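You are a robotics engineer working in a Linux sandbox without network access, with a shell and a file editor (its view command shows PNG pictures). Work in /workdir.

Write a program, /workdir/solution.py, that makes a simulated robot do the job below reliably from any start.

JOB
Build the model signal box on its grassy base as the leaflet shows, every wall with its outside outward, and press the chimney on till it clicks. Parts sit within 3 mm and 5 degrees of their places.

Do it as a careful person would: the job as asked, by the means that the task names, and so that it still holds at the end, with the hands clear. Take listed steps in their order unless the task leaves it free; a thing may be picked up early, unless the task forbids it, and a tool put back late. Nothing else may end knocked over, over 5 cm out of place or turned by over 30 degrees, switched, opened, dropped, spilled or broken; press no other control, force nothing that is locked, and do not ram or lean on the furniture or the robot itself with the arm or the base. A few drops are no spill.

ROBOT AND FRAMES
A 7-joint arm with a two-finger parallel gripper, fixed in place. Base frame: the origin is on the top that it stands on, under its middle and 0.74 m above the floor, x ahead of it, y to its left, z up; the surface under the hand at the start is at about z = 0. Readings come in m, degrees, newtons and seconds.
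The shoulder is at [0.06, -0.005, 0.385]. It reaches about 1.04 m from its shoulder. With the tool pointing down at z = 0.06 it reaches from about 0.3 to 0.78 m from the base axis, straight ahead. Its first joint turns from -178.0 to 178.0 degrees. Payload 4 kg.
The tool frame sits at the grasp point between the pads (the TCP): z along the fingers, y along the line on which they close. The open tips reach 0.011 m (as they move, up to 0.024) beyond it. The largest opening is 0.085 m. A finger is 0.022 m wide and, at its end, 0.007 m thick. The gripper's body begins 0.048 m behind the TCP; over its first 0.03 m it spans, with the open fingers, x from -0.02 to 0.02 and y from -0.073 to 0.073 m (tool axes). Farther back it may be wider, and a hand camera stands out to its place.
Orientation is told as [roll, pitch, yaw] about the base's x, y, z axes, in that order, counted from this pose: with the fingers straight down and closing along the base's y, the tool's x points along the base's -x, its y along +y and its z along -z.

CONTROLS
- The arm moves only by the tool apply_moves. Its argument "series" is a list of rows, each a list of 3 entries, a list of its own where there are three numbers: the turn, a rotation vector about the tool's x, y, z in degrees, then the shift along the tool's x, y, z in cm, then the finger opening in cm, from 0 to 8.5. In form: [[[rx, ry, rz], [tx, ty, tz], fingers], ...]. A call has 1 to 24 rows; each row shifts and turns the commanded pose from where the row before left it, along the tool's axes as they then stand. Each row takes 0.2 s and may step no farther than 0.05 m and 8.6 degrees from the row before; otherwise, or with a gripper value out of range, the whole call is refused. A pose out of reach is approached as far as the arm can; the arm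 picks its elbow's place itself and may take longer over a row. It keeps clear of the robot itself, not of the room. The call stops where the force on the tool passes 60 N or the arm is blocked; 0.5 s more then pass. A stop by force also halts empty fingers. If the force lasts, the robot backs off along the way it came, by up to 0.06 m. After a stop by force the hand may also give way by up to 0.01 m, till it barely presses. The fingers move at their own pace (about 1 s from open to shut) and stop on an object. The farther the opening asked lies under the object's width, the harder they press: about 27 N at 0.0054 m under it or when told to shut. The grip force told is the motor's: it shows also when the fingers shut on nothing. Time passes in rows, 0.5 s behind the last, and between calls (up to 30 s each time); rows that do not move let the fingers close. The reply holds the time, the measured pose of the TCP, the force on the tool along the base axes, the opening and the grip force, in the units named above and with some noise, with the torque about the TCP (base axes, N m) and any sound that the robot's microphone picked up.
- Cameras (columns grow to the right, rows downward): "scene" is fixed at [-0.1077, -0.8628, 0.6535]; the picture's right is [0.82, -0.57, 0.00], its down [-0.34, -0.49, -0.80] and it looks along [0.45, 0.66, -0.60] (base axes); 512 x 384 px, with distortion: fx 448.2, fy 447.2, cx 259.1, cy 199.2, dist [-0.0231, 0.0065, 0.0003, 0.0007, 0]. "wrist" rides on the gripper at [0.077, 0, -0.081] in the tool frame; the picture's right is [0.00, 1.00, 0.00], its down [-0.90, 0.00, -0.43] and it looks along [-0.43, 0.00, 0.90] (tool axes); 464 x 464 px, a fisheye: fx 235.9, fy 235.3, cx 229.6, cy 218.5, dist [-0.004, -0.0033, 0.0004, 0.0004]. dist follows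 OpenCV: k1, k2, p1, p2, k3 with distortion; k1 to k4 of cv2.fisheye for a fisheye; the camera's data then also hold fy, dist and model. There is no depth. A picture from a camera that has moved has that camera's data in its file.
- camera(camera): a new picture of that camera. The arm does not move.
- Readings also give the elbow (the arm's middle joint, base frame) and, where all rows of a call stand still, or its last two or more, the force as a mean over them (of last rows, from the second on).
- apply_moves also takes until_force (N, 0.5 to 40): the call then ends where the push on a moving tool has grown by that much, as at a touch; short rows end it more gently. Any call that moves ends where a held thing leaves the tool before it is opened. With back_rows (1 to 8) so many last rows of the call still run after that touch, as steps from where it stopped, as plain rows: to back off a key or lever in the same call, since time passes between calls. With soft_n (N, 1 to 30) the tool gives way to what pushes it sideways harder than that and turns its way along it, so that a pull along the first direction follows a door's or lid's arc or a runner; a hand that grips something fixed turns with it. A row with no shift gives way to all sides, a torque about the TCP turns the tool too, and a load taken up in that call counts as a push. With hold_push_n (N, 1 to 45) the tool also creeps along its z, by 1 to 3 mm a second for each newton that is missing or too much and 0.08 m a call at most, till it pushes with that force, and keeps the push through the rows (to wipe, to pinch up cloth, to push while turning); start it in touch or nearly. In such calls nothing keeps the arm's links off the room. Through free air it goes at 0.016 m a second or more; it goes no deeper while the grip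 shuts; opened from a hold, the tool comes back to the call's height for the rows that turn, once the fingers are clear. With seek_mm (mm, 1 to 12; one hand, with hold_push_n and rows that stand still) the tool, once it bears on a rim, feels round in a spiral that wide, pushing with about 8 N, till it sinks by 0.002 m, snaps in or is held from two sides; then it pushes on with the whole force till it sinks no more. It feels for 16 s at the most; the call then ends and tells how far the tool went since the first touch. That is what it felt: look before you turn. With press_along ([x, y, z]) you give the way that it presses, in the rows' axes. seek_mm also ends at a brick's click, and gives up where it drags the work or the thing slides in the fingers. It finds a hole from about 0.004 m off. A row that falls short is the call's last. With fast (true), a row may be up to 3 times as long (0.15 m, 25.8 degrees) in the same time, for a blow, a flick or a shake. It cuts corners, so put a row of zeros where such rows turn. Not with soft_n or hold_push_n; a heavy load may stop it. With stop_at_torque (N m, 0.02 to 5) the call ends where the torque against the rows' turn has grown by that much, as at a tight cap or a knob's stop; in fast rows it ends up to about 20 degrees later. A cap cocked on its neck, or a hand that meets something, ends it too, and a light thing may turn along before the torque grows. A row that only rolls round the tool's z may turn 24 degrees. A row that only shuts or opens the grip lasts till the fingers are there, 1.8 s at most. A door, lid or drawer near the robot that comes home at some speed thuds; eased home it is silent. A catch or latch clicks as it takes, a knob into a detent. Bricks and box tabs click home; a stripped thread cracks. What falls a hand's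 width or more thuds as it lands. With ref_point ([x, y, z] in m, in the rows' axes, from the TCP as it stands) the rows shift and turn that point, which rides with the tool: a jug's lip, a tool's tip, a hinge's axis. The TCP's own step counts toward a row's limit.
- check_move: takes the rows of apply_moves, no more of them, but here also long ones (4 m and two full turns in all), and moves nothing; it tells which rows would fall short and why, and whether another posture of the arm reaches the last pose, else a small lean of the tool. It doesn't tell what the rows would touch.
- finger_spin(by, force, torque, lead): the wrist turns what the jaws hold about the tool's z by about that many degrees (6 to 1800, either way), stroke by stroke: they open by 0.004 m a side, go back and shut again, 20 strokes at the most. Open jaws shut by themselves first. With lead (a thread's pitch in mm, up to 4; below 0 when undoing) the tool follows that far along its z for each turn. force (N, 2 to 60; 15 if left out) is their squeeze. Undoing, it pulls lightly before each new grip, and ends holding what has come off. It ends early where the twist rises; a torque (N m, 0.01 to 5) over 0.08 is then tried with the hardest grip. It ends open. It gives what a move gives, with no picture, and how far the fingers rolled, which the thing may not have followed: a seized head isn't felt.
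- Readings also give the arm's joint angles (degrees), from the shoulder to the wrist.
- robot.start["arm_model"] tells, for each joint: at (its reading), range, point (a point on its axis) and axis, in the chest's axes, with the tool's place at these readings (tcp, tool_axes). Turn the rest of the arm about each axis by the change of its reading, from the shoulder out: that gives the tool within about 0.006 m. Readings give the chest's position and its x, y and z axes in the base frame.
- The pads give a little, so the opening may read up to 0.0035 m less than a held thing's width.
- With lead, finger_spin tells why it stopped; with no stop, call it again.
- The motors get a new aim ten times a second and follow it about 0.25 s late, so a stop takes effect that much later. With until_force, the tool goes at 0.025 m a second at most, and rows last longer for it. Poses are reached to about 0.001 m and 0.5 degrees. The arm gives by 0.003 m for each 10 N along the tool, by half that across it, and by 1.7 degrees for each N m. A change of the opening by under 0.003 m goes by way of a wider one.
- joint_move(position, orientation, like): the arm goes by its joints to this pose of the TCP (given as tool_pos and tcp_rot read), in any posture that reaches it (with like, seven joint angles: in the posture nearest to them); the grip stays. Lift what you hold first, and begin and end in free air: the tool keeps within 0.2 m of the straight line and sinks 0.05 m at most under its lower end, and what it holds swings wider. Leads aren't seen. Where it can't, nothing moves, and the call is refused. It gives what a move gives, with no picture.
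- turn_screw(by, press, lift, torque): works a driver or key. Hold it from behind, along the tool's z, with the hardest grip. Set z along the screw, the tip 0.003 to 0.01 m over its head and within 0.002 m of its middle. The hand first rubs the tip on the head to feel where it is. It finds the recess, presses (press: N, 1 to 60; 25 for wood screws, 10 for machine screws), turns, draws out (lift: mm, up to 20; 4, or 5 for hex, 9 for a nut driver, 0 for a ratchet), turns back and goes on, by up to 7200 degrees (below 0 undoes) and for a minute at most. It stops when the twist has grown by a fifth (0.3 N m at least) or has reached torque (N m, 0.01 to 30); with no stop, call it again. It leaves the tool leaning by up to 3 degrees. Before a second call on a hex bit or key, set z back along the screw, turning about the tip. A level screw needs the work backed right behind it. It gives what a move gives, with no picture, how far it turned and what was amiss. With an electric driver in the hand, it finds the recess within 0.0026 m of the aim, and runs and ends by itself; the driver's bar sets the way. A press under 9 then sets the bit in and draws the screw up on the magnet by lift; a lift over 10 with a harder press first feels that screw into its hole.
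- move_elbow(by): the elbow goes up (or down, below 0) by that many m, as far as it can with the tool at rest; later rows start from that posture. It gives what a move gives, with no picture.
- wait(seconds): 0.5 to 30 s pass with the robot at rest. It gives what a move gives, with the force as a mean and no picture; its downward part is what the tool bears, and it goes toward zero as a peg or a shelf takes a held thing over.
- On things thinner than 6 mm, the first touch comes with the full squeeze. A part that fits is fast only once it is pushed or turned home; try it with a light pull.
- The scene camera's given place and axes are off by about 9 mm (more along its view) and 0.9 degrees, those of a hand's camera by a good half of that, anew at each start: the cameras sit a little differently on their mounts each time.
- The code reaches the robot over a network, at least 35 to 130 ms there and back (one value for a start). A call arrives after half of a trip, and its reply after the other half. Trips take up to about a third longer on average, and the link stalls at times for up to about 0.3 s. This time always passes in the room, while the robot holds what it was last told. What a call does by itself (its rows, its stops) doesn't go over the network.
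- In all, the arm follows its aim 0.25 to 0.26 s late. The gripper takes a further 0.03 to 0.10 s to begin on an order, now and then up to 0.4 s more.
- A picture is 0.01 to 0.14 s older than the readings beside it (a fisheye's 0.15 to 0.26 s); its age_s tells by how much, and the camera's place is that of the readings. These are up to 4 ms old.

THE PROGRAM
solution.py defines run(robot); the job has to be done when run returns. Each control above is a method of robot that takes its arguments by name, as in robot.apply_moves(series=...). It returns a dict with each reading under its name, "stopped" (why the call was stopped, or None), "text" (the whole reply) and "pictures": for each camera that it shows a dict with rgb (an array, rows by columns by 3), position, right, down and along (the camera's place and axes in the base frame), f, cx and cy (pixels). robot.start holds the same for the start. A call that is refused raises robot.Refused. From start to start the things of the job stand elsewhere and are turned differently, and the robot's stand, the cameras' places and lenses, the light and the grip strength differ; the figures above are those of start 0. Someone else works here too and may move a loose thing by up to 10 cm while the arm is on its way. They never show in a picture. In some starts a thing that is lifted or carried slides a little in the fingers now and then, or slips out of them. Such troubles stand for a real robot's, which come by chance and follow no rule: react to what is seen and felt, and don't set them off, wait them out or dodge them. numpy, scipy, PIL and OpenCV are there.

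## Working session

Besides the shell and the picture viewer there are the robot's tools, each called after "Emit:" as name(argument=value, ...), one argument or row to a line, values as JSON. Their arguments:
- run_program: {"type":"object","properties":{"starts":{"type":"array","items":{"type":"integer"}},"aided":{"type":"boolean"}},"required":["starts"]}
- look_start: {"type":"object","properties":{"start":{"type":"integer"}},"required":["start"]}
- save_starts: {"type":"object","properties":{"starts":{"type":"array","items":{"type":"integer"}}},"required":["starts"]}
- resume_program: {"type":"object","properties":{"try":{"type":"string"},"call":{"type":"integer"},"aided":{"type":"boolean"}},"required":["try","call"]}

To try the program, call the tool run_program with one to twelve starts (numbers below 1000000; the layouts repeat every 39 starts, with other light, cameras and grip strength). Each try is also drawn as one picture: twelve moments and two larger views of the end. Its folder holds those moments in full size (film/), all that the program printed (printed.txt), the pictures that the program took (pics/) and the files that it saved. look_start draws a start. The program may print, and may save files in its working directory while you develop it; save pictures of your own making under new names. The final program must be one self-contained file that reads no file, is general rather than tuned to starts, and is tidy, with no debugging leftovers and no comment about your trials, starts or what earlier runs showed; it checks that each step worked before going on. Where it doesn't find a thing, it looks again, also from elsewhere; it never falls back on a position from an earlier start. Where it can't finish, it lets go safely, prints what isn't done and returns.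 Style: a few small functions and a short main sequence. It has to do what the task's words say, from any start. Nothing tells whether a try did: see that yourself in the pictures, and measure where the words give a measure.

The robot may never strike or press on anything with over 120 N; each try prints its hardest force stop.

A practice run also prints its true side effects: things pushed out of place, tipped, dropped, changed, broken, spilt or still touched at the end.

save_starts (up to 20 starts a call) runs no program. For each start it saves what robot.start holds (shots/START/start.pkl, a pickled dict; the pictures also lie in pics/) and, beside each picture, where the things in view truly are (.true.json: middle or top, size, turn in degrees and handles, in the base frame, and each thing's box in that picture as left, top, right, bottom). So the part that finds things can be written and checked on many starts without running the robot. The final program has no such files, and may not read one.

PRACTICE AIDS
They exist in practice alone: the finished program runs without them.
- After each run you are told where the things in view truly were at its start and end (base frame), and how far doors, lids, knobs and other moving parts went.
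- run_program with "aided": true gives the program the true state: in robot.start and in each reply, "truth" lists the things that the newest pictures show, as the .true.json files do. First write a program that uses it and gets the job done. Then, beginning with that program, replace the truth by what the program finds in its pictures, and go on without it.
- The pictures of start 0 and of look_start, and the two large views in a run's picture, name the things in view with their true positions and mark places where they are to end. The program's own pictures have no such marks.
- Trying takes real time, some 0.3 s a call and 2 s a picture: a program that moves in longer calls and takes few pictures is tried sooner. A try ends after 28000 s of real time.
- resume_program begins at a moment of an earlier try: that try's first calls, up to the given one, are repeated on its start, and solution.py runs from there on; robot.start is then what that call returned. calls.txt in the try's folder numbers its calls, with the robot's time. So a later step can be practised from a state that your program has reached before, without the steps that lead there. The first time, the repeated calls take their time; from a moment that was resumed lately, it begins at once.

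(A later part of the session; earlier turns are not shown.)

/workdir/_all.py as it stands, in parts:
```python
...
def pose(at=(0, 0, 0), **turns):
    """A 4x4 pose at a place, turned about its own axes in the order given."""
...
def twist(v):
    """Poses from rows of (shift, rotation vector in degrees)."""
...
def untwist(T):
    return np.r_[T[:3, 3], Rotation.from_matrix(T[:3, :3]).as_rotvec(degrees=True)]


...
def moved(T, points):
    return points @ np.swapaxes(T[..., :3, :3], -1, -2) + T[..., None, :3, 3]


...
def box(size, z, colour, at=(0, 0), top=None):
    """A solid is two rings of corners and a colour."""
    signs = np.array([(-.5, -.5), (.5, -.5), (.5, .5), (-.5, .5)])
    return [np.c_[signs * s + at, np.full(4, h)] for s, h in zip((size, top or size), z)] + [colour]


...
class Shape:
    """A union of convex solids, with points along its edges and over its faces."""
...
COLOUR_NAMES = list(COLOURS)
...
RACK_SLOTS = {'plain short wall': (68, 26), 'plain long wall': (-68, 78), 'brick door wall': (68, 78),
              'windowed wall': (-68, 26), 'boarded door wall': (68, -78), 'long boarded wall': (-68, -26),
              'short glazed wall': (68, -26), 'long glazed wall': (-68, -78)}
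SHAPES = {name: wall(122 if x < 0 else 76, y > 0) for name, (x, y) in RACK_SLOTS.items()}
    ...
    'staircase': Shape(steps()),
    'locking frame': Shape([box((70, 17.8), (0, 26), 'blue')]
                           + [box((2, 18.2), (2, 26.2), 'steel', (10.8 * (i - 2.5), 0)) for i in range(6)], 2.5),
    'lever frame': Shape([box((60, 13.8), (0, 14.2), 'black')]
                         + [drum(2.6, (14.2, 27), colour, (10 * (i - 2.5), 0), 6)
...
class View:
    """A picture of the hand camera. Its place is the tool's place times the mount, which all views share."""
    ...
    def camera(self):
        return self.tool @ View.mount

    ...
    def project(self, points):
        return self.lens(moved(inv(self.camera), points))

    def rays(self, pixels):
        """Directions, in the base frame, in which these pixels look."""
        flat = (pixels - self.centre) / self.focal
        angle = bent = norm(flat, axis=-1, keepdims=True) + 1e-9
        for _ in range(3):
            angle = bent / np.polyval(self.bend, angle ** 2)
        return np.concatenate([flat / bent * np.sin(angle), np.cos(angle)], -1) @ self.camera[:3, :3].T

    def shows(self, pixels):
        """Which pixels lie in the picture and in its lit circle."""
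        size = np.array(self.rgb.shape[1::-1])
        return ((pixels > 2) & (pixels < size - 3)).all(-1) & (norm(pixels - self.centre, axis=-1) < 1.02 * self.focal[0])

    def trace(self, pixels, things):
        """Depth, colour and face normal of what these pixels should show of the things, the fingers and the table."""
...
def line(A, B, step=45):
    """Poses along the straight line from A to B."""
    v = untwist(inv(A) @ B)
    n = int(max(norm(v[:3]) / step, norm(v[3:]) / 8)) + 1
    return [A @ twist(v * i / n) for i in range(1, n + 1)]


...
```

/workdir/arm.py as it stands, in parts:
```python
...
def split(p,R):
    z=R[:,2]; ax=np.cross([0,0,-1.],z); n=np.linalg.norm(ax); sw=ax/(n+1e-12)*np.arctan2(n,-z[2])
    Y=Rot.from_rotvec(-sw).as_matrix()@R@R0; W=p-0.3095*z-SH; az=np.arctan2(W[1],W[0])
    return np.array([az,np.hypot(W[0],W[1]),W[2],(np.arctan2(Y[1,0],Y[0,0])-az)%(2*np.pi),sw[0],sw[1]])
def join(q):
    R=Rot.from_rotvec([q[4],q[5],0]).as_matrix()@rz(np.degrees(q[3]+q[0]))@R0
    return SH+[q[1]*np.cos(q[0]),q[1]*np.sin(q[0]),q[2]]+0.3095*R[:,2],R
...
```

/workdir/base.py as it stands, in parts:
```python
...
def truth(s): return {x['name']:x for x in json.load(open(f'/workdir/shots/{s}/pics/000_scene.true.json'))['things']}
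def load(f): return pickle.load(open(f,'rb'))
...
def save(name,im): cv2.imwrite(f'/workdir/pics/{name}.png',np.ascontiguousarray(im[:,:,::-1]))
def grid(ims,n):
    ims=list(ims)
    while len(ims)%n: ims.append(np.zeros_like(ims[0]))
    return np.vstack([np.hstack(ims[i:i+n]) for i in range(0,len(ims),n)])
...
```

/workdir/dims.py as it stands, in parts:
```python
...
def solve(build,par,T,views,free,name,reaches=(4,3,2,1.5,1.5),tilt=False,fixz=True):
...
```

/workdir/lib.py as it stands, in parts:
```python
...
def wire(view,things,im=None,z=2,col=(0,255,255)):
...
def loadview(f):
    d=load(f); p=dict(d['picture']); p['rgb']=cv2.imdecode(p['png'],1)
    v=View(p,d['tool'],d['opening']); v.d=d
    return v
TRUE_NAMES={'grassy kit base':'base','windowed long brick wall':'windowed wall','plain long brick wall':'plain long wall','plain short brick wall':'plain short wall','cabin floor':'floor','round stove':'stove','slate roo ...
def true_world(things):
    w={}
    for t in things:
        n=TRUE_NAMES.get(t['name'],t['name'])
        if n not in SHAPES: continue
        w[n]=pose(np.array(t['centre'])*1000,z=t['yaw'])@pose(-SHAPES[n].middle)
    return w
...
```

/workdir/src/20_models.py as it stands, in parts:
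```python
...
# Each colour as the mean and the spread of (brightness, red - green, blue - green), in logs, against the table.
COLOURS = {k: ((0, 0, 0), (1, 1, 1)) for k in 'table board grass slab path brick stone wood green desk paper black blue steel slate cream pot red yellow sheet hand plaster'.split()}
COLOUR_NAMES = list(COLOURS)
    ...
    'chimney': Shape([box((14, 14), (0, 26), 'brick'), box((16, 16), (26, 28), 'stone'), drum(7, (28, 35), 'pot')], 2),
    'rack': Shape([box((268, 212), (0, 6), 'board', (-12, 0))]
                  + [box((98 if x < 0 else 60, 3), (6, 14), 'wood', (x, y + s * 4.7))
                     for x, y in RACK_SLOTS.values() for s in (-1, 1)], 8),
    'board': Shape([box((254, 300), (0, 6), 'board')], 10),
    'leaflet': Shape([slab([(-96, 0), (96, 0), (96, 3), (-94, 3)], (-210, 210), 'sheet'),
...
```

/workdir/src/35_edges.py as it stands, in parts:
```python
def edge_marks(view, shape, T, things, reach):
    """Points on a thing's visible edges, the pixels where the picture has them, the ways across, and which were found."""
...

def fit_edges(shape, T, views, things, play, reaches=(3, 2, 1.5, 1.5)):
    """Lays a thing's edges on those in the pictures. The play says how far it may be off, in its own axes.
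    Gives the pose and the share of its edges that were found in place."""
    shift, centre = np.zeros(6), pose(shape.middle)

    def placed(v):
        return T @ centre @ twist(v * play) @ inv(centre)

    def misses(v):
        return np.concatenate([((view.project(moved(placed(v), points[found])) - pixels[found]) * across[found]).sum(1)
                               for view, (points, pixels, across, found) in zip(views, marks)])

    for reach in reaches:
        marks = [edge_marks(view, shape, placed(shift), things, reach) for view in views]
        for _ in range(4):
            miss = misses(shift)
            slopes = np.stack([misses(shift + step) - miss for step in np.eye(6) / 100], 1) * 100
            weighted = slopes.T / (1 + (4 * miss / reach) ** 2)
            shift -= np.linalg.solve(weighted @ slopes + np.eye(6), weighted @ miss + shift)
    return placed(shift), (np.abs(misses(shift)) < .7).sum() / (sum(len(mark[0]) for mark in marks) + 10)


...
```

```bash
cd /workdir && python - <<'EOF'
s=open('src/35_edges.py').read()
s=s[:s.index('def fit_edges')]+'''def align(shape, placed, count, views, things, reaches):
    """Lays a thing's edges on those in the pictures. Its pose is a function of some numbers that are about 1 at most.
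    Gives the pose and the share of its edges that were found in place."""
    def misses(v):
        T = placed(v)
        return np.concatenate([((view.project(moved(T, points[found])) - pixels[found]) * across[found]).sum(1)
                               for view, (points, pixels, across, found) in zip(views, marks)])

    v = np.zeros(count)
    for reach in reaches:
        marks = [edge_marks(view, shape, placed(v), things, reach) for view in views]
        for _ in range(4):
            miss = misses(v)
            slopes = np.stack([misses(v + step) - miss for step in np.eye(count) / 100], 1) * 100
            weighted = slopes.T / (1 + (4 * miss / reach) ** 2)
            v -= np.linalg.solve(weighted @ slopes + np.eye(count), weighted @ miss + v)
    return placed(v), (np.abs(misses(v)) < .7).sum() / (sum(len(mark[0]) for mark in marks) + 10)


def fit_edges(shape, T, views, things, play, reaches=(3, 2, 1.5, 1.5)):
    """Refines a pose. The play says how far it may be off, along and about the thing's own axes."""
    centre = pose(shape.middle)
    return align(shape, lambda v: T @ centre @ twist(v * play) @ inv(centre), 6, views, things, reaches)


def calibrate(shape, T, views, things):
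    """Sets the camera's mount so that several views agree on the pose of a thing that lies level."""
    mount = View.mount

    def placed(v):
        View.mount = mount @ twist(v[:6] * (5, 5, 5, .5, .5, .5))
        return T @ pose((5 * v[6], 5 * v[7], 0), z=2 * v[8])

    return align(shape, placed, 9, views, things, (16, 14, 12, 9, 7, 5, 3, 2, 1.5, 1.5))
'''
open('src/35_edges.py','w').write(s)
EOF
cat > t.py <<'EOF'
from lib import *
out={}; rng=np.random.default_rng(0)
for s in (17,18,25,31):
    V=[loadview(f) for f in sorted(glob.glob(f'runs/008_start{s}/v*.pkl'))]
    m0=V[0].d['mount']; W=true_world(truth(s).values()); S=SHAPES['base']; B0=W['base']; B0[2,3]=0
    for k,vs in enumerate([V[6:10],V[6:10],V[6:10],V[6:9],V[7:10],V[1:4]+V[6:10]]):
        View.mount=m0;t=time.time()
        B,q=calibrate(S,B0@pose((*rng.normal(0,4,2),0),z=rng.normal(0,1.5)),vs,[])
        print(s,round(q,2),untwist(inv(m0)@View.mount),'base',untwist(inv(B0)@B)[[0,1,5]],'tcp in cam',inv(View.mount)[:3,3],round(time.time()-t,1))
    out[s]=View.mount,B
pickle.dump(out,open('mounts8.pkl','wb'))
EOF
python t.py
```

```text
17 0.72 [ 3.76 -5.3   5.93 -0.6   0.45  0.28] base [ 0.14 -0.04  0.02] tcp in cam [ -4.48  38.51 101.07] 0.5
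17 0.7 [ 3.78 -5.32  5.93 -0.6   0.45  0.31] base [ 0.16 -0.05 -0.  ] tcp in cam [ -4.47  38.52 101.07] 0.5
17 0.72 [ 3.79 -5.27  5.91 -0.59  0.44  0.32] base [ 0.15 -0.04 -0.02] tcp in cam [ -4.46  38.49 101.08] 0.4
17 0.75 [ 3.66 -5.15  5.82 -0.53  0.45  0.34] base [ 0.25  0.09 -0.02] tcp in cam [ -4.33  38.48 101.12] 0.3
17 0.69 [ 4.24 -5.41  5.91 -0.66  0.29  0.4 ] base [ 0.14 -0.13 -0.16] tcp in cam [ -4.6   38.51 101.14] 0.3
17 0.74 [ 3.91 -5.47  5.88 -0.66  0.4   0.38] base [ 0.15 -0.06 -0.09] tcp in cam [ -4.46  38.57 101.16] 0.7
18 0.65 [ 4.52  2.02 -6.04 -0.04 -0.13 -0.78] base [ 0.31  0.21 -0.58] tcp in cam [ -4.39  31.88 112.84] 0.5
18 0.64 [ 4.52  2.08 -6.1  -0.03 -0.13 -0.8 ] base [ 0.3   0.22 -0.56] tcp in cam [ -4.4   31.84 112.89] 0.4
18 0.63 [ 4.58  2.03 -6.11 -0.05 -0.16 -0.75] base [ 0.31  0.22 -0.62] tcp in cam [ -4.37  31.86 112.92] 0.5
18 0.64 [ 4.77  1.79 -5.9  -0.13 -0.17 -0.74] base [ 0.13  0.1  -0.61] tcp in cam [ -4.54  31.94 112.75] 0.3
18 0.64 [ 4.74  2.1  -6.15 -0.06 -0.23 -0.68] base [ 0.31  0.13 -0.69] tcp in cam [ -4.34  31.77 112.97] 0.3
18 0.65 [ 4.41  1.9  -6.12 -0.09 -0.1  -0.83] base [ 0.31  0.2  -0.51] tcp in cam [ -4.37  31.9  112.95] 0.7
25 0.68 [-3.08 -1.63 -9.85 -0.76 -0.57 -0.52] base [-0.08  0.06 -0.25] tcp in cam [  3.6   34.32 116.99] 0.4
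25 0.66 [-3.14 -1.57 -9.9  -0.74 -0.55 -0.57] base [-0.05  0.05 -0.19] tcp in cam [  3.6   34.29 117.03] 0.4
25 0.67 [-2.91 -1.5  -9.87 -0.72 -0.62 -0.49] base [-0.06  0.06 -0.31] tcp in cam [  3.55  34.26 116.98] 0.4
25 0.7 [-3.2  -1.42 -9.76 -0.69 -0.48 -0.62] base [-0.28  0.05 -0.15] tcp in cam [  3.49  34.26 116.86] 0.3
25 0.45 [-0.92  0.16 -9.89 -0.33 -0.48 -0.74] base [ 2.36 -1.29  0.01] tcp in cam [  1.15  33.39 116.79] 0.3
25 0.69 [-3.16 -1.48 -9.91 -0.73 -0.53 -0.67] base [-0.12  0.04 -0.1 ] tcp in cam [  3.52  34.24 117.04] 0.7
31 0.73 [  0.64  -8.22 -12.81  -0.21  -0.     0.11] base [ 0.06 -0.47 -0.13] tcp in cam [ -0.48  42.05 119.5 ] 0.4
31 0.73 [  0.64  -8.24 -12.79  -0.22  -0.     0.11] base [ 0.06 -0.48 -0.15] tcp in cam [ -0.48  42.06 119.49] 0.4
31 0.71 [  0.46  -8.24 -12.81  -0.22   0.06   0.04] base [ 0.07 -0.48 -0.04] tcp in cam [ -0.47  42.05 119.5 ] 0.4
31 0.74 [  0.57  -8.2  -12.72  -0.22   0.02   0.08] base [-0.01 -0.48 -0.14] tcp in cam [ -0.49  42.03 119.4 ] 0.3
31 0.27 [-3.96  3.06 -0.88  0.81  0.44  0.71] base [ 4.18  5.91 -0.17] tcp in cam [  3.61  32.7  106.98] 0.3
31 0.74 [  0.01  -8.2  -12.81  -0.21   0.19  -0.11] base [ 0.04 -0.46  0.14] tcp in cam [ -0.41  42.04 119.49] 0.8
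```

```bash
cd /workdir && cat > t.py <<'EOF'
from lib import *
M=load('mounts8.pkl'); out={}; ims=[]
for s in (17,18,25,31):
    V=[loadview(f) for f in sorted(glob.glob(f'runs/008_start{s}/v*.pkl'))]
    View.mount,B=M[s]; tr={TRUE_NAMES.get(k,k):t for k,t in truth(s).items()}; W=true_world(truth(s).values()); W['base']=B
    dy=round((W['plain long wall'][1,3]-236)/50)*50
    W['rack']=W['plain long wall']@pose((68,-78,-6)); W['board']=pose((300,-415+dy,0),z=-90)
    W['leaflet']=pose((570,-120+dy,0),z=-90); W['room']=pose((690,590+dy,0)); W['stand']=np.eye(4)
    order=['floor','roof','staircase','locking frame','lever frame','stove','chimney']
    if s==17: order.remove('lever frame')
    for n in list(RACK_SLOTS)+order+['board','rack']:
        vs=V[10+2*order.index(n):12+2*order.index(n)] if n in order else V[:2]+V[10:14] if n=='board' else V[3:7]
        if n in tr and tr[n]['tilt']>30: del W[n]; continue
        T0=W[n]; things=[(SHAPES[k],T) for k,T in W.items() if k!=n]
        t=time.time(); tilt=4 if n in tr and tr[n]['tilt'] else .2
        W[n],q=fit_edges(SHAPES[n],T0,vs,things,np.array([2,2,tilt if tilt>1 else .5,tilt,tilt,2]),(6,4,3,2,1.5,1.5) if tilt>1 or n=='board' else (3,2,1.5,1.5))
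        print(s,n,round(q,2),untwist(inv(T0)@W[n]),tr[n]['tilt'] if n in tr else '',round(time.time()-t,1))
    out[s]=W
    if s in(18,25):
        things=[(SHAPES[k],T) for k,T in W.items()]
        ims+=[wire(V[i],things) for i in (1,5)]
pickle.dump(out,open('worlds8.pkl','wb')); save('a',grid(ims,2))
EOF
python t.py
```

```text
17 plain short wall 0.83 [ 0.16  0.16  0.19  0.06 -0.03 -0.03] 0 0.2
17 plain long wall 0.83 [-0.    0.09 -0.33 -0.01  0.01 -0.16] 0 0.1
17 brick door wall 0.86 [ 0.11  0.03 -0.24  0.08 -0.02 -0.12] 0 0.2
17 windowed wall 0.82 [-0.18  0.22 -0.08  0.01 -0.03 -0.05] 0 0.1
17 boarded door wall 0.84 [-0.22 -0.   -0.12 -0.01 -0.01 -0.1 ] 0 0.1
17 long boarded wall 0.88 [-0.31  0.16 -0.25 -0.   -0.01 -0.07] 0 0.1
17 short glazed wall 0.87 [-0.12  0.15 -0.14  0.01  0.01 -0.06] 0 0.1
17 long glazed wall 0.84 [-0.5   0.41 -0.14  0.04  0.04 -0.18] 0 0.1
17 floor 0.36 [-1.39 -0.92  0.28 -2.06  3.28 -0.39] 4 0.1
17 roof 0.73 [-0.36  0.37  0.07 -0.08 -0.07 -0.29] 0 0.1
17 staircase 0.64 [-0.2   0.24  0.03  0.02 -0.05  0.23] 0 0.1
17 locking frame 0.58 [-0.02 -0.03 -0.22 -0.02 -0.08 -0.02] 0 0.1
17 stove 0.66 [-0.28  0.2  -0.15 -0.01  0.01  0.1 ] 0 0.0
17 chimney 0.64 [-0.22  0.23 -0.32 -0.03  0.04  0.04] 0 0.0
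17 board 0.36 [11.52 -6.9   1.62 -0.51  0.16 -3.5 ]  0.2
17 rack 0.5 [ 0.41 -0.93  0.16  0.08  0.16  0.13]  0.2
18 plain short wall 0.71 [-0.05  0.2   0.29  0.11  0.01 -0.24] 0 0.1
18 plain long wall 0.75 [-0.04 -0.06 -0.36  0.    0.02 -0.08] 0 0.1
18 brick door wall 0.71 [ 0.21  0.09 -0.44  0.13 -0.03  0.17] 0 0.1
18 windowed wall 0.7 [-0.39 -0.04 -0.18 -0.04  0.04  0.02] 0 0.1
18 boarded door wall 0.77 [ 0.1  -0.04  0.19 -0.    0.02 -0.1 ] 0 0.1
18 long boarded wall 0.75 [-0.25 -0.14  0.02 -0.02  0.02 -0.16] 0 0.1
18 short glazed wall 0.75 [-0.01  0.05  0.09 -0.    0.03 -0.17] 0 0.1
18 long glazed wall 0.68 [-0.16 -0.    0.05  0.    0.   -0.03] 0 0.1
18 floor 0.6 [ 0.88  2.82  0.2   4.45 -1.66  0.36] 5 0.1
18 roof 0.52 [ 1.73  0.08 -0.13  0.48 -4.25  0.41] 5 0.1
18 locking frame 0.51 [-0.24  0.01 -0.11  0.04 -0.03  0.23] 0 0.0
18 lever frame 0.55 [ 0.15  0.99 -0.09  0.04  0.   -0.2 ] 0 0.0
18 stove 0.47 [ 0.47 -0.09 -0.22  0.03 -0.01  0.04] 0 0.0
18 chimney 0.44 [-0.81 -0.54 -0.19  0.02  0.01 -0.62] 0 0.0
18 board 0.33 [-0.49  2.89  2.78 -0.35  0.05  0.25]  0.2
18 rack 0.42 [ 1.   -1.19 -0.07  0.03  0.06  0.05]  0.1
25 plain short wall 0.75 [-0.07  1.02  0.63  0.06 -0.   -0.06] 0 0.1
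25 plain long wall 0.82 [-0.34 -0.05  0.68  0.01 -0.02  0.14] 0 0.1
25 brick door wall 0.75 [-0.07  0.25  0.43 -0.11  0.   -0.34] 0 0.1
25 windowed wall 0.85 [-0.03  0.34  0.55 -0.01  0.    0.23] 0 0.1
25 boarded door wall 0.7 [ 0.24 -0.52 -0.46 -0.07  0.03 -0.02] 0 0.1
25 long boarded wall 0.83 [ 0.16  0.23  0.14 -0.07  0.01  0.24] 0 0.1
25 short glazed wall 0.77 [-0.16  0.06  0.02 -0.07  0.03  0.02] 0 0.1
25 long glazed wall 0.78 [ 0.13  0.4   0.03 -0.07  0.02  0.2 ] 0 0.1
25 floor 0.66 [-0.22  0.21  0.04 -0.01 -0.01  0.09] 0 0.1
25 roof 0.69 [-0.2   0.   -0.09  0.03  0.14  0.09] 0 0.1
25 staircase 0.68 [-0.38 -0.29  0.28  0.02 -0.    0.28] 0 0.1
25 locking frame 0.6 [-1.   -2.57  0.57 -8.42  4.98  0.63] 10 0.1
25 lever frame 0.64 [ 0.02  0.05 -0.5   0.   -0.01  0.16] 0 0.0
25 stove 0.48 [-0.23  0.19 -0.25  0.02 -0.02 -0.05] 0 0.0
25 board 0.45 [-2.19 -4.18  2.13  0.55 -0.48  0.03]  0.3
25 rack 0.44 [ 0.73 -0.64 -0.22  0.01  0.03  0.01]  0.1
31 plain short wall 0.82 [ 0.11  0.11  0.32 -0.09  0.02 -0.17] 0 0.1
31 plain long wall 0.85 [ 0.23 -0.1  -0.12 -0.    0.02  0.1 ] 0 0.1
31 brick door wall 0.81 [-0.14 -0.01  0.04  0.09  0.02 -0.25] 0 0.1
31 windowed wall 0.8 [-0.07  0.06  0.28 -0.03 -0.02  0.09] 0 0.1
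31 boarded door wall 0.84 [-0.14  0.13 -0.08 -0.04  0.03 -0.22] 0 0.1
31 long boarded wall 0.87 [-0.06  0.19  0.17 -0.03 -0.02  0.12] 0 0.1
31 short glazed wall 0.88 [ 0.02  0.17 -0.09 -0.04  0.01 -0.14] 0 0.1Traceback (most recent call last):
  File "/workdir/t.py", line 14, in <module>
    T0=W[n]; things=[(SHAPES[k],T) for k,T in W.items() if k!=n]
       ~^^^
KeyError: 'long glazed wall'
```

```bash
cd /workdir && python - <<'EOF'
s=open('t.py').read()
s=s.replace("W['base']=B\n","W['base']=B\n    if 'long glazed wall' not in W: W['long glazed wall']=W['long boarded wall']@pose((0,-52,0))\n    print({(t['name'],tuple(t['centre']),tuple(t['size']),t['yaw']) for v in V for t in v.d['truth'] if 'board' in t['name'].split() or 'rack' in t['name'] or 'leaf' in t['name']})\n")
s=s.replace("        print(s,n,","        if n in('board','rack'): print(s,n,")
open('t.py','w').write(s)
EOF
python t.py
```

```text
{('slotted wall board', (0.285, 0.38, 0.008), (0.27, 0.21, 0.015), -90.0), ('signal box leaflet', (0.57, 0.08, 0.133), (0.42, 0.193, 0.265), -90.0), ('fittings board', (0.288, -0.226, 0.007), (0.26, 0.31, 0.013), -94.0)}
17 board 0.36 [11.52 -6.9   1.62 -0.51  0.16 -3.5 ]  0.2
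17 rack 0.5 [ 0.41 -0.93  0.16  0.08  0.16  0.13]  0.2
{('signal box leaflet', (0.57, -0.02, 0.133), (0.42, 0.193, 0.265), -90.0), ('fittings board', (0.3, -0.315, 0.007), (0.26, 0.31, 0.013), -90.0)}
18 board 0.33 [-0.49  2.89  2.78 -0.35  0.05  0.25]  0.2
18 rack 0.42 [ 1.   -1.19 -0.07  0.03  0.06  0.05]  0.1
set()
25 board 0.45 [-2.19 -4.18  2.13  0.55 -0.48  0.03]  0.2
25 rack 0.44 [ 0.73 -0.64 -0.22  0.01  0.03  0.01]  0.1
{('slotted wall board', (0.285, 0.38, 0.008), (0.27, 0.21, 0.015), -90.0), ('fittings board', (0.3, -0.215, 0.007), (0.26, 0.31, 0.013), -90.0), ('signal box leaflet', (0.57, 0.08, 0.133), (0.42, 0.193, 0.265), -90.0)}
31 board 0.47 [-1.34 -3.21  1.87  0.2  -0.21  0.26]  0.2
31 rack 0.49 [ 0.47 -0.69 -0.28  0.03  0.21 -0.04]  0.1
```

```bash
cd /workdir && python - <<'EOF'
s=open('src/20_models.py').read()
s=s.replace("box((268, 212), (0, 6), 'board', (-12, 0))","box((270, 210), (0, 6), 'board', (-12, 0))").replace("3), (6, 14), 'wood'","3), (6, 15), 'rail'")
s=s.replace("Shape([box((254, 300), (0, 6), 'board')], 10)","Shape([box((260, 310), (0, 6), 'board'), *[box((8, 90), (6, 13), 'rail', (x, -48)) for x in (-90, 0)]], 10)")
s=s.replace("hand plaster'","hand plaster rail'")
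open('src/20_models.py','w').write(s)
s=open('t.py').read()
s=s.replace("W['board']=pose((300,-415+dy,0),z=-90)","W['board']=pose((300,-415+dy,0),z=-90) if s!=17 else pose((288,-226,0),z=-94)")
open('t.py','w').write(s)
EOF
python t.py | grep -v '{'
```

```text
17 board 0.82 [ 0.28 -0.01 -0.47  0.08 -0.05 -0.2 ]  0.3
17 rack 0.62 [-0.25  0.01 -0.31  0.04 -0.08 -0.03]  0.1
18 board 0.74 [ 0.22 -0.38 -0.7  -0.01  0.09  0.05]  0.2
18 rack 0.5 [ 0.23 -0.23 -0.19  0.03  0.01  0.04]  0.1
set()
25 board 0.74 [ 0.27  0.01 -0.59 -0.02  0.03  0.18]  0.3
25 rack 0.56 [ 0.52 -0.04 -0.41  0.04 -0.02  0.11]  0.1
31 board 0.74 [ 0.18  0.25 -0.19 -0.01  0.1   0.  ]  0.3
31 rack 0.67 [-0.12 -0.2  -0.55  0.07  0.04  0.01]  0.1
```

View /workdir/pics/a.png

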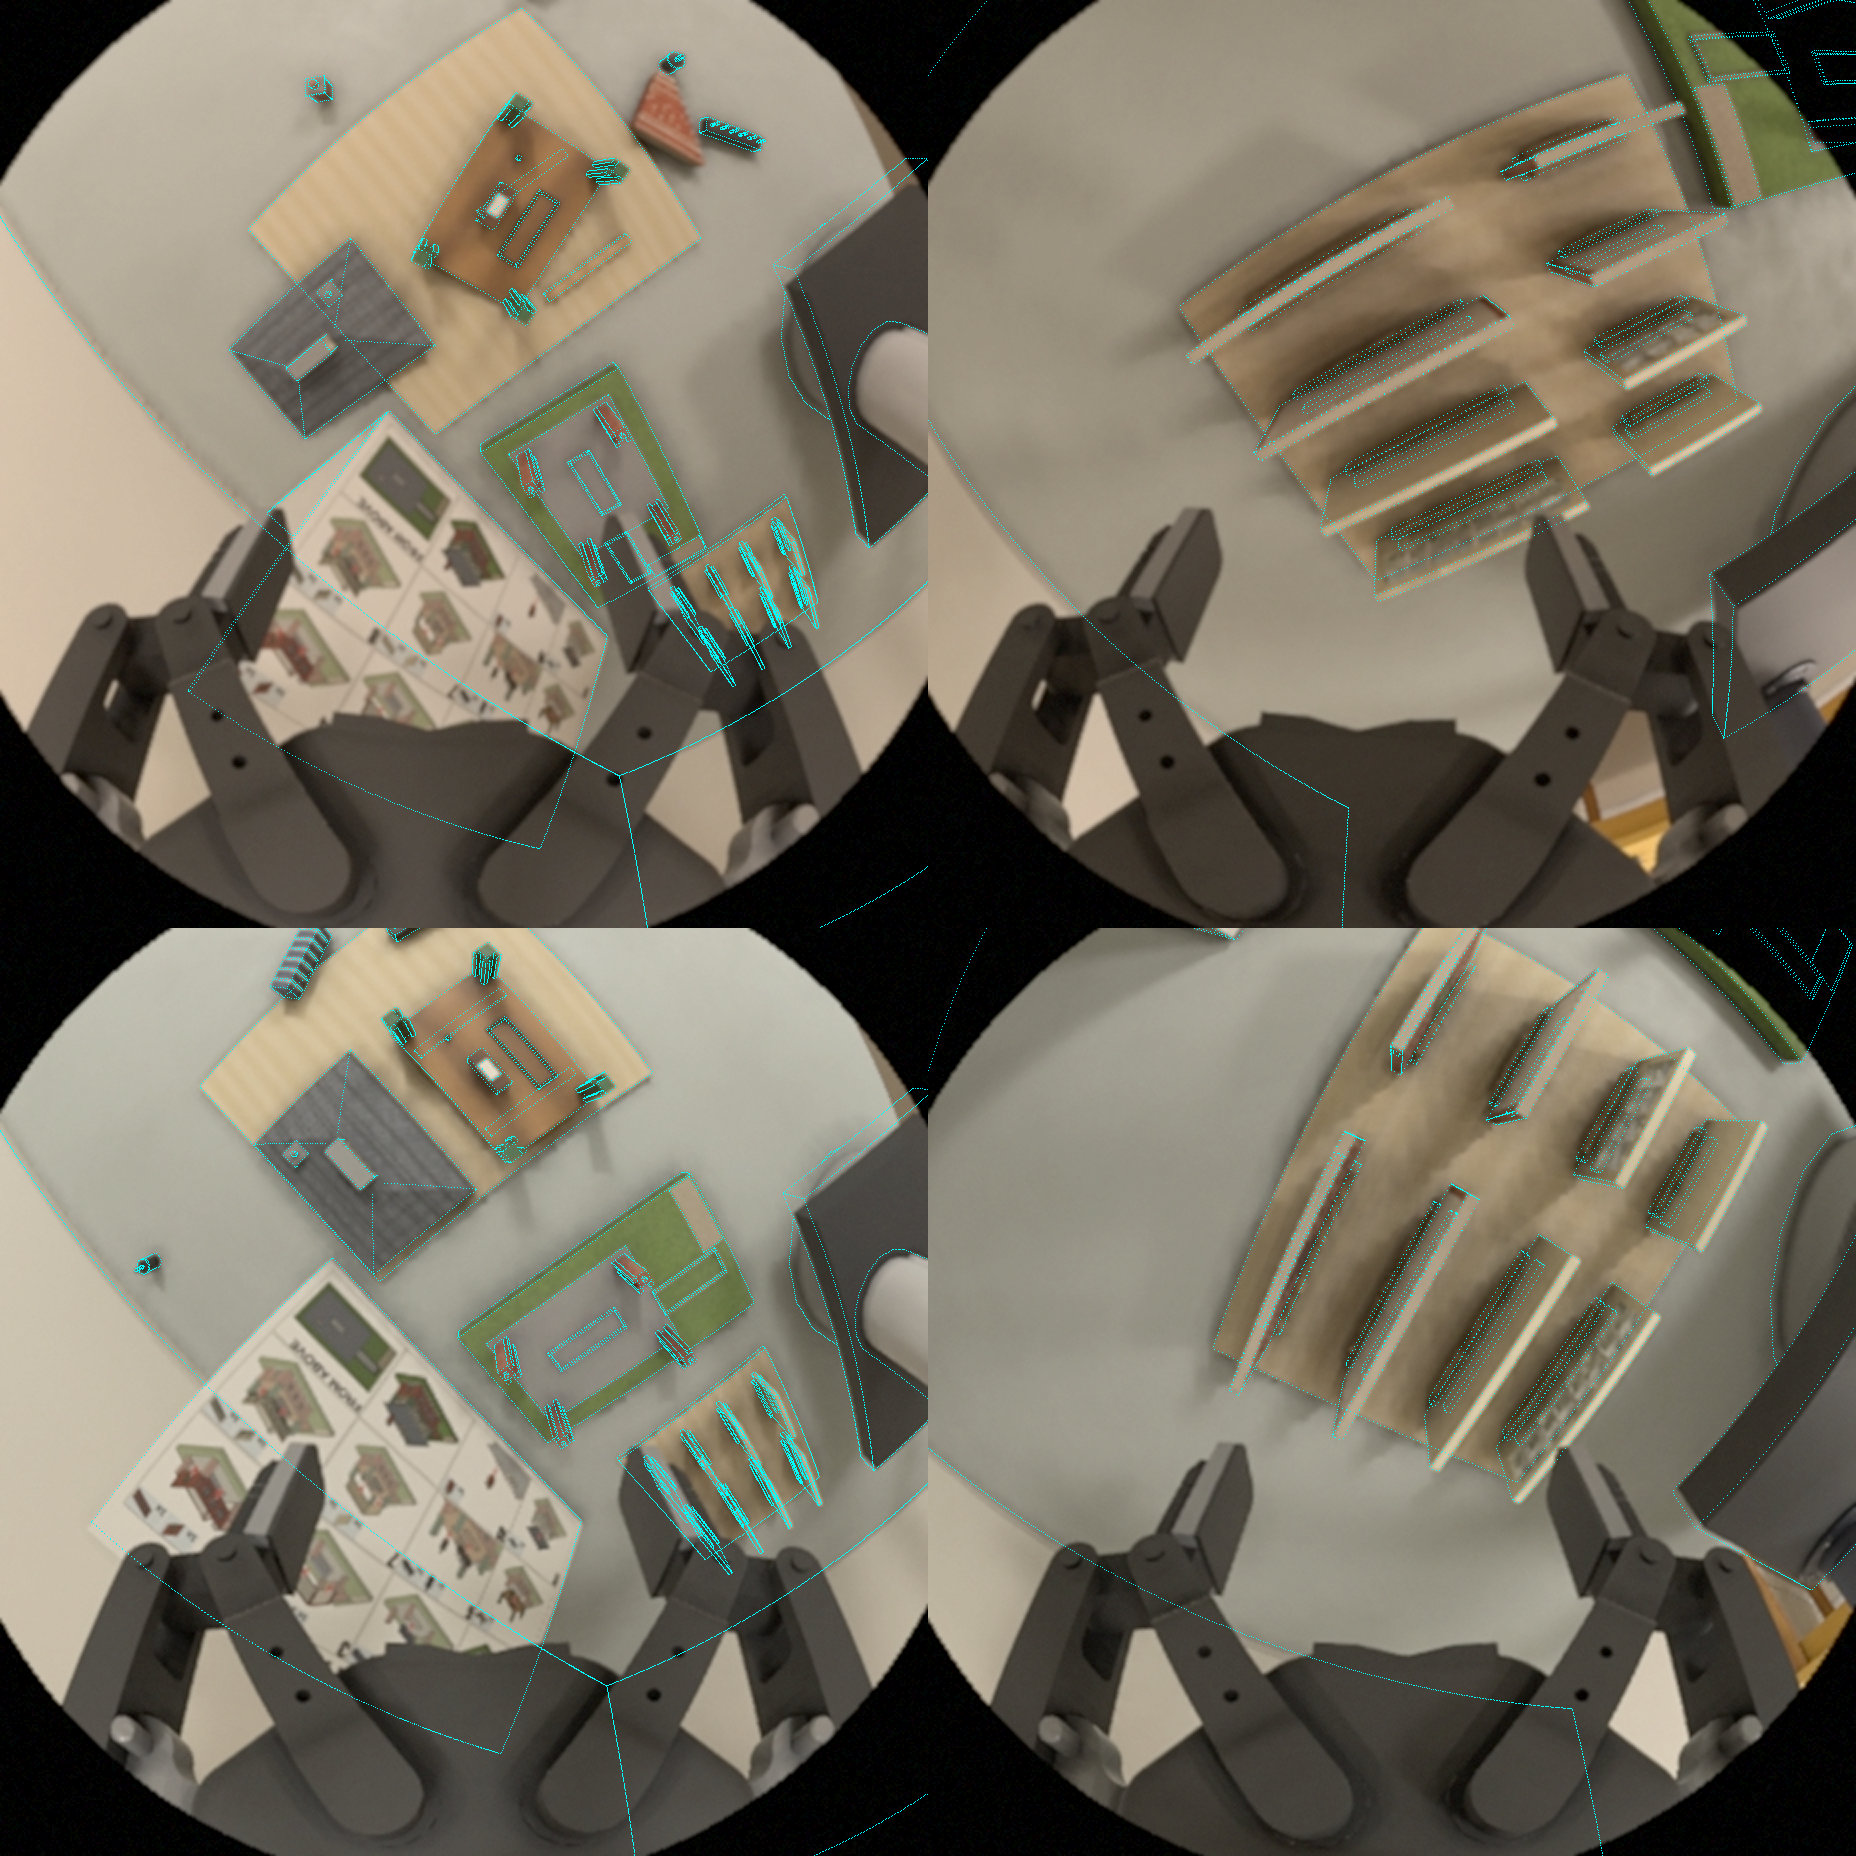

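```bash
cd /workdir && cat > colours.py <<'EOF'
from lib import *
M=load('mounts8.pkl'); WW=load('worlds8.pkl'); D={}
px=np.mgrid[0:464:2,0:464:2][::-1].reshape(2,-1).T.astype(float)
MIX=np.array([[1/3,1,0],[1/3,-1,-1],[1/3,0,1]])
for s in (17,18,25,31):
    V=[loadview(f) for f in sorted(glob.glob(f'runs/008_start{s}/v*.pkl'))]; View.mount=M[s][0]; W=WW[s]
    things=[(SHAPES[k],T) for k,T in W.items() if not(s==17 and k in('floor',))]
    for i,v in enumerate(V):
        t=time.time(); d,c,n=v.trace(px,things); t=time.time()-t
        P=v.camera[:3,3]+v.rays(px)*d[:,None]; ok=v.shows(px)&(P[:,0]>-50)&(P[:,1]>-800)&(d<700)
        if s==17: ok&=norm(P[:,:2]-(320,-210),axis=1)>160
        if s==31: ok&=norm(P[:,:2]-(264,-372),axis=1)>50
        rgb=cv2.GaussianBlur(v.rgb.astype(np.float32),(0,0),.7)[::2,::2].reshape(-1,3)
        white=np.median(rgb[ok&(c==0)],0)
        if i in(0,1,2,6,12): print(s,i,white,np.log(white)@MIX,round(t,2))
        C=c.reshape(232,232).astype(np.uint8); inner=(cv2.erode(C,np.ones((3,3)))==cv2.dilate(C,np.ones((3,3)))).ravel()
        for k,name in enumerate(COLOUR_NAMES):
            m=ok&(c==k)&(inner|(name in('steel','red','yellow','pot','paper')))
            if m.sum(): D.setdefault(name,[]).append((s,i,np.log(rgb[m]/white+.05)@MIX,n[m]))
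pickle.dump(D,open('coldata.pkl','wb'))
import matplotlib; matplotlib.use('Agg'); import matplotlib.pyplot as plt
fig,ax=plt.subplots(6,8,figsize=(20,13)); ax=ax.ravel()
for j,(k,L) in enumerate(D.items()):
    X=np.vstack([x[2] for x in L]); S=np.concatenate([[x[0]]*len(x[2]) for x in L]); i=np.random.choice(len(X),min(len(X),3000),replace=False)
    print(k,len(X),np.median(X,0),1.48*np.median(np.abs(X-np.median(X,0)),0))
    ax[2*j].scatter(X[i,1],X[i,2],s=1,c=S[i],cmap='jet'); ax[2*j].set(title=k,xlim=(-.6,1.1),ylim=(-.9,.6)); ax[2*j].grid()
    ax[2*j+1].scatter(X[i,1]-X[i,2],X[i,0],s=1,c=S[i],cmap='jet'); ax[2*j+1].set(xlim=(-.8,1.5),ylim=(-2.6,.7)); ax[2*j+1].grid()
plt.tight_layout(); plt.savefig('pics/a.png',dpi=85)
EOF
python colours.py
```

```text
17 0 [174.   168.06 147.78] [ 5.09  0.03 -0.13] 0.13
17 1 [160.36 154.68 134.66] [ 5.01  0.04 -0.14] 0.11
17 2 [112.2  107.11  91.74] [ 4.64  0.05 -0.15] 0.11
17 6 [93.22 88.89 75.35] [ 4.45  0.05 -0.17] 0.28
17 12 [148.02 142.29 122.08] [ 4.92  0.04 -0.15] 0.1
18 0 [147.73 137.29 118.98] [ 4.9   0.07 -0.14] 0.09
18 1 [146.13 134.97 116.27] [ 4.88  0.08 -0.15] 0.09
18 2 [108.95  99.75  83.91] [ 4.57  0.09 -0.17] 0.1
18 6 [121.05 111.63  94.6 ] [ 4.69  0.08 -0.17] 0.22
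18 12 [137.11 127.23 108.98] [ 4.82  0.07 -0.15] 0.1
25 0 [151.49 150.42 134.25] [ 4.98  0.01 -0.11] 0.09
25 1 [145.06 143.25 126.57] [ 4.93  0.01 -0.12] 0.1
25 2 [107.34 105.45  92.06] [ 4.62  0.02 -0.14] 0.1
25 6 [120.32 118.87 105.06] [ 4.74  0.01 -0.12] 0.26
25 12 [143.5  142.09 125.85] [ 4.92  0.01 -0.12] 0.13
31 0 [166.1  161.67 144.67] [ 5.06  0.03 -0.11] 0.08
31 1 [185.08 179.94 160.32] [ 5.16  0.03 -0.12] 0.08
31 2 [142.74 137.94 120.5 ] [ 4.89  0.03 -0.14] 0.09
31 6 [112.48 108.2   93.86] [ 4.65  0.04 -0.14] 0.24
31 12 [145.91 141.32 123.79] [ 4.92  0.03 -0.13] 0.11Traceback (most recent call last):
  File "/workdir/colours.py", line 21, in <module>
    import matplotlib; matplotlib.use('Agg'); import matplotlib.pyplot as plt
    ^^^^^^^^^^^^^^^^^
ModuleNotFoundError: No module named 'matplotlib'
```

```bash
cd /workdir && cat > colplot.py <<'EOF'
from lib import *
D=load('coldata.pkl'); ims=[]
cols={17:(255,0,0),18:(0,160,0),25:(0,0,255),31:(200,150,0)}
def plot(x,y,S,xl,yl,title,n=190):
    im=np.full((n,n,3),255,np.uint8); fx=lambda x:((x-xl[0])/(xl[1]-xl[0])*n); fy=lambda y:n-((y-yl[0])/(yl[1]-yl[0])*n)
    for g in np.arange(-3,3,.5):
        c=(120,)*3 if g==0 else (220,)*3
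        cv2.line(im,(int(fx(g)),0),(int(fx(g)),n),c); cv2.line(im,(0,int(fy(g))),(n,int(fy(g))),c)
    for a,b,s in zip(fx(x).astype(int),fy(y).astype(int),S):
        if 0<=a<n and 0<=b<n: im[b,a]=cols.get(s,(0,0,0))
    cv2.putText(im,title,(3,12),0,.45,(0,0,0)); im[-1]=0; im[:,-1]=0
    return im
for k,L in D.items():
    X=np.vstack([x[2] for x in L]); S=np.concatenate([[x[0]]*len(x[2]) for x in L]); i=np.random.choice(len(X),min(len(X),2500),replace=False)
    print(k,len(X),np.median(X,0),1.48*np.median(np.abs(X-np.median(X,0)),0))
    ims+=[plot(X[i,1],X[i,2],S[i],(-.5,1.1),(-.9,.7),k),plot(X[i,1]-X[i,2],X[i,0],S[i],(-.8,1.5),(-2.6,.7),'L')]
save('a',grid(ims,8))
EOF
python colplot.py
```

```text
table 1297358 [0.05 0.   0.  ] [0.11 0.01 0.01]
board 307844 [-0.03  0.13 -0.19] [0.19 0.02 0.03]
grass 77620 [-0.51 -0.16 -0.55] [0.18 0.01 0.05]
slab 68716 [-0.07  0.03  0.03] [0.16 0.01 0.01]
brick 28693 [-0.96  0.59 -0.26] [0.44 0.13 0.09]
stone 10691 [-0.18  0.03  0.02] [0.17 0.01 0.02]
black 8781 [-1.36  0.06 -0.05] [0.32 0.03 0.05]
blue 4233 [-0.94 -0.03  0.16] [0.4  0.04 0.08]
steel 2188 [-0.38  0.03  0.01] [0.35 0.04 0.06]
slate 84411 [-0.64  0.    0.06] [0.18 0.01 0.02]
cream 14018 [-0.33  0.11 -0.21] [0.22 0.05 0.07]
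pot 402 [-0.54  0.39 -0.22] [0.32 0.18 0.16]
red 530 [-0.82  0.33 -0.06] [0.49 0.28 0.07]
yellow 317 [-0.68  0.15 -0.34] [0.41 0.06 0.26]
sheet 329012 [ 0.17  0.05 -0.03] [0.34 0.02 0.04]
hand 956406 [-1.28  0.06 -0.06] [0.44 0.02 0.05]
path 3423 [-0.02  0.11 -0.12] [0.14 0.01 0.01]
plaster 6671 [-0.26  0.12 -0.13] [0.22 0.03 0.03]
rail 901 [-0.77  0.26 -0.37] [0.59 0.03 0.09]
wood 46817 [-0.59  0.33 -0.37] [0.28 0.03 0.1 ]
green 16457 [-1.19 -0.26 -0.37] [0.37 0.09 0.06]
desk 2193 [-1.51  0.38 -0.34] [0.47 0.07 0.1 ]
paper 660 [ 0.25  0.05 -0.02] [0.2  0.01 0.02]
```

View /workdir/pics/a.png

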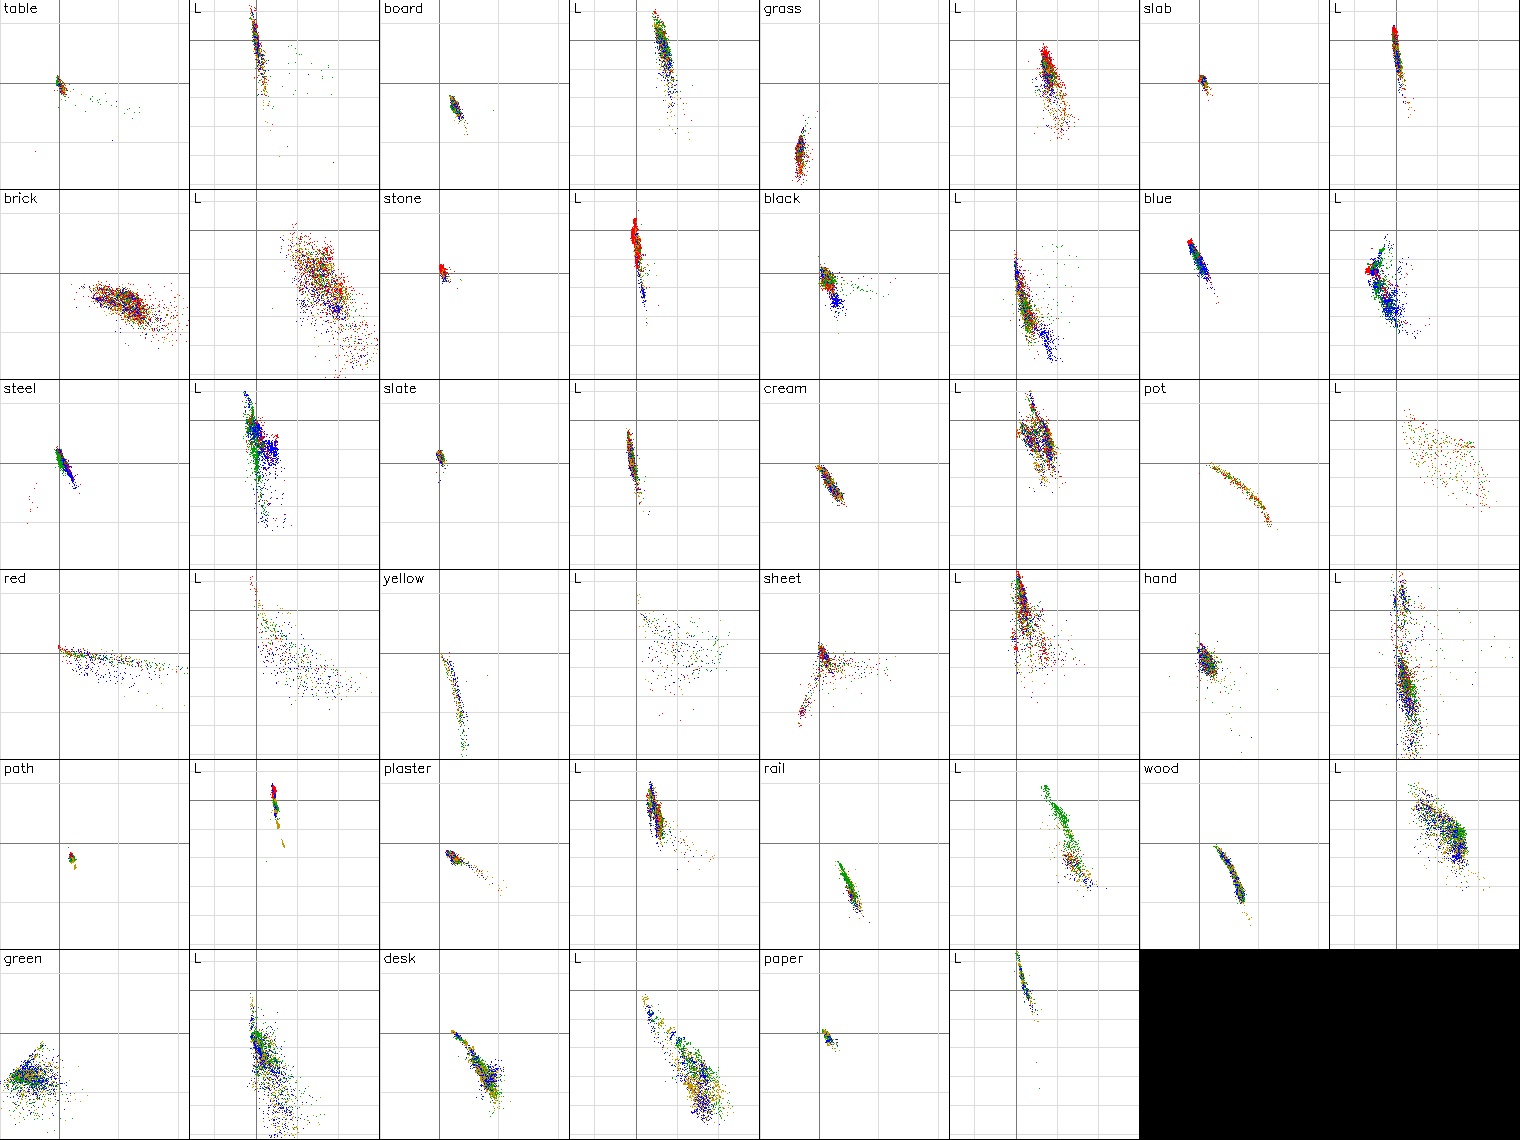

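```bash
cd /workdir && cat > colfit.py <<'EOF'
from lib import *
D=load(sys.argv[1] if len(sys.argv)>1 else 'coldata.pkl'); rows={}
for k in COLOUR_NAMES:
    X=np.vstack([x[2][np.random.choice(len(x[2]),min(len(x[2]),400),replace=False)] for x in D[k]]); w=np.ones(len(X)); m=np.median(X,0); C=np.diag((1.5*np.median(np.abs(X-m),0)+.01)**2)
    for _ in range(20):
        d=X-m; q=np.einsum('ni,ij,nj->n',d,inv(C),d); w=7/(4+q); m=(w@X)/w.sum(); C=(d.T*w)@d/len(X)
    sc=np.array([1,5,5]); e,U=np.linalg.eigh(C*np.outer(sc,sc)); ax=U[:,2]*np.sqrt(e[2]-e[0])/sc; ax*=np.sign(ax[0]); R=C-np.outer(ax,ax)
    sL,sC=np.sqrt(R[0,0]),np.sqrt(max(R[1,1],R[2,2]))
    print(f"    '{k}': ({', '.join(('%.2f'%x).replace('0.','.').replace('-.00','0').replace('.00','0') for x in (*m,*ax,sL,sC))}),")
EOF
python colfit.py
```

```text
    'table': (.06, 0, 0, .13, 0, .01, .03, .01),
    'board': (0, .13, -.19, .21, -.01, .03, .06, .02),
    'grass': (-.59, -.16, -.55, .17, 0, .03, .12, .03),
    'slab': (-.15, .03, .03, .19, -.01, .01, .04, .01),
    'path': (-.02, .11, -.12, .13, 0, .01, .03, .01),
    'brick': (-.96, .56, -.26, .23, -.10, .06, .26, .05),
    'stone': (-.18, .03, .02, .18, 0, .01, .03, .01),
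    'wood': (-.55, .31, -.34, .23, -.04, .10, .15, .02),
    'green': (-1.15, -.27, -.37, .26, -.04, .04, .16, .06),
    'desk': (-1.48, .37, -.33, .34, -.07, .10, .20, .03),
    'paper': (.25, .05, -.02, .16, -.01, .02, .03, .01),
    'black': (-1.32, .06, -.05, .26, -.02, .05, .11, .02),
    'blue': (-.92, -.03, .17, .26, -.03, .06, .13, .02),
    'steel': (-.32, .04, .01, .25, -.03, .05, .16, .02),
    'slate': (-.61, 0, .06, .15, 0, .01, .04, .01),
    'cream': (-.32, .11, -.20, .12, -.03, .06, .19, .02),
    'pot': (-.59, .37, -.23, .16, -.13, .12, .26, .02),
    'red': (-.76, .37, -.06, .33, -.23, .04, .24, .05),
    'yellow': (-.66, .14, -.36, .13, -.05, .20, .30, .02),
    'sheet': (.16, .05, -.03, .22, 0, .02, .06, .02),
    'hand': (-1.23, .06, -.06, .48, -.01, .03, .10, .04),
    'plaster': (-.23, .12, -.12, .18, -.02, .02, .07, .02),
    'rail': (-.66, .26, -.36, .43, -.03, .08, .11, .02),
```

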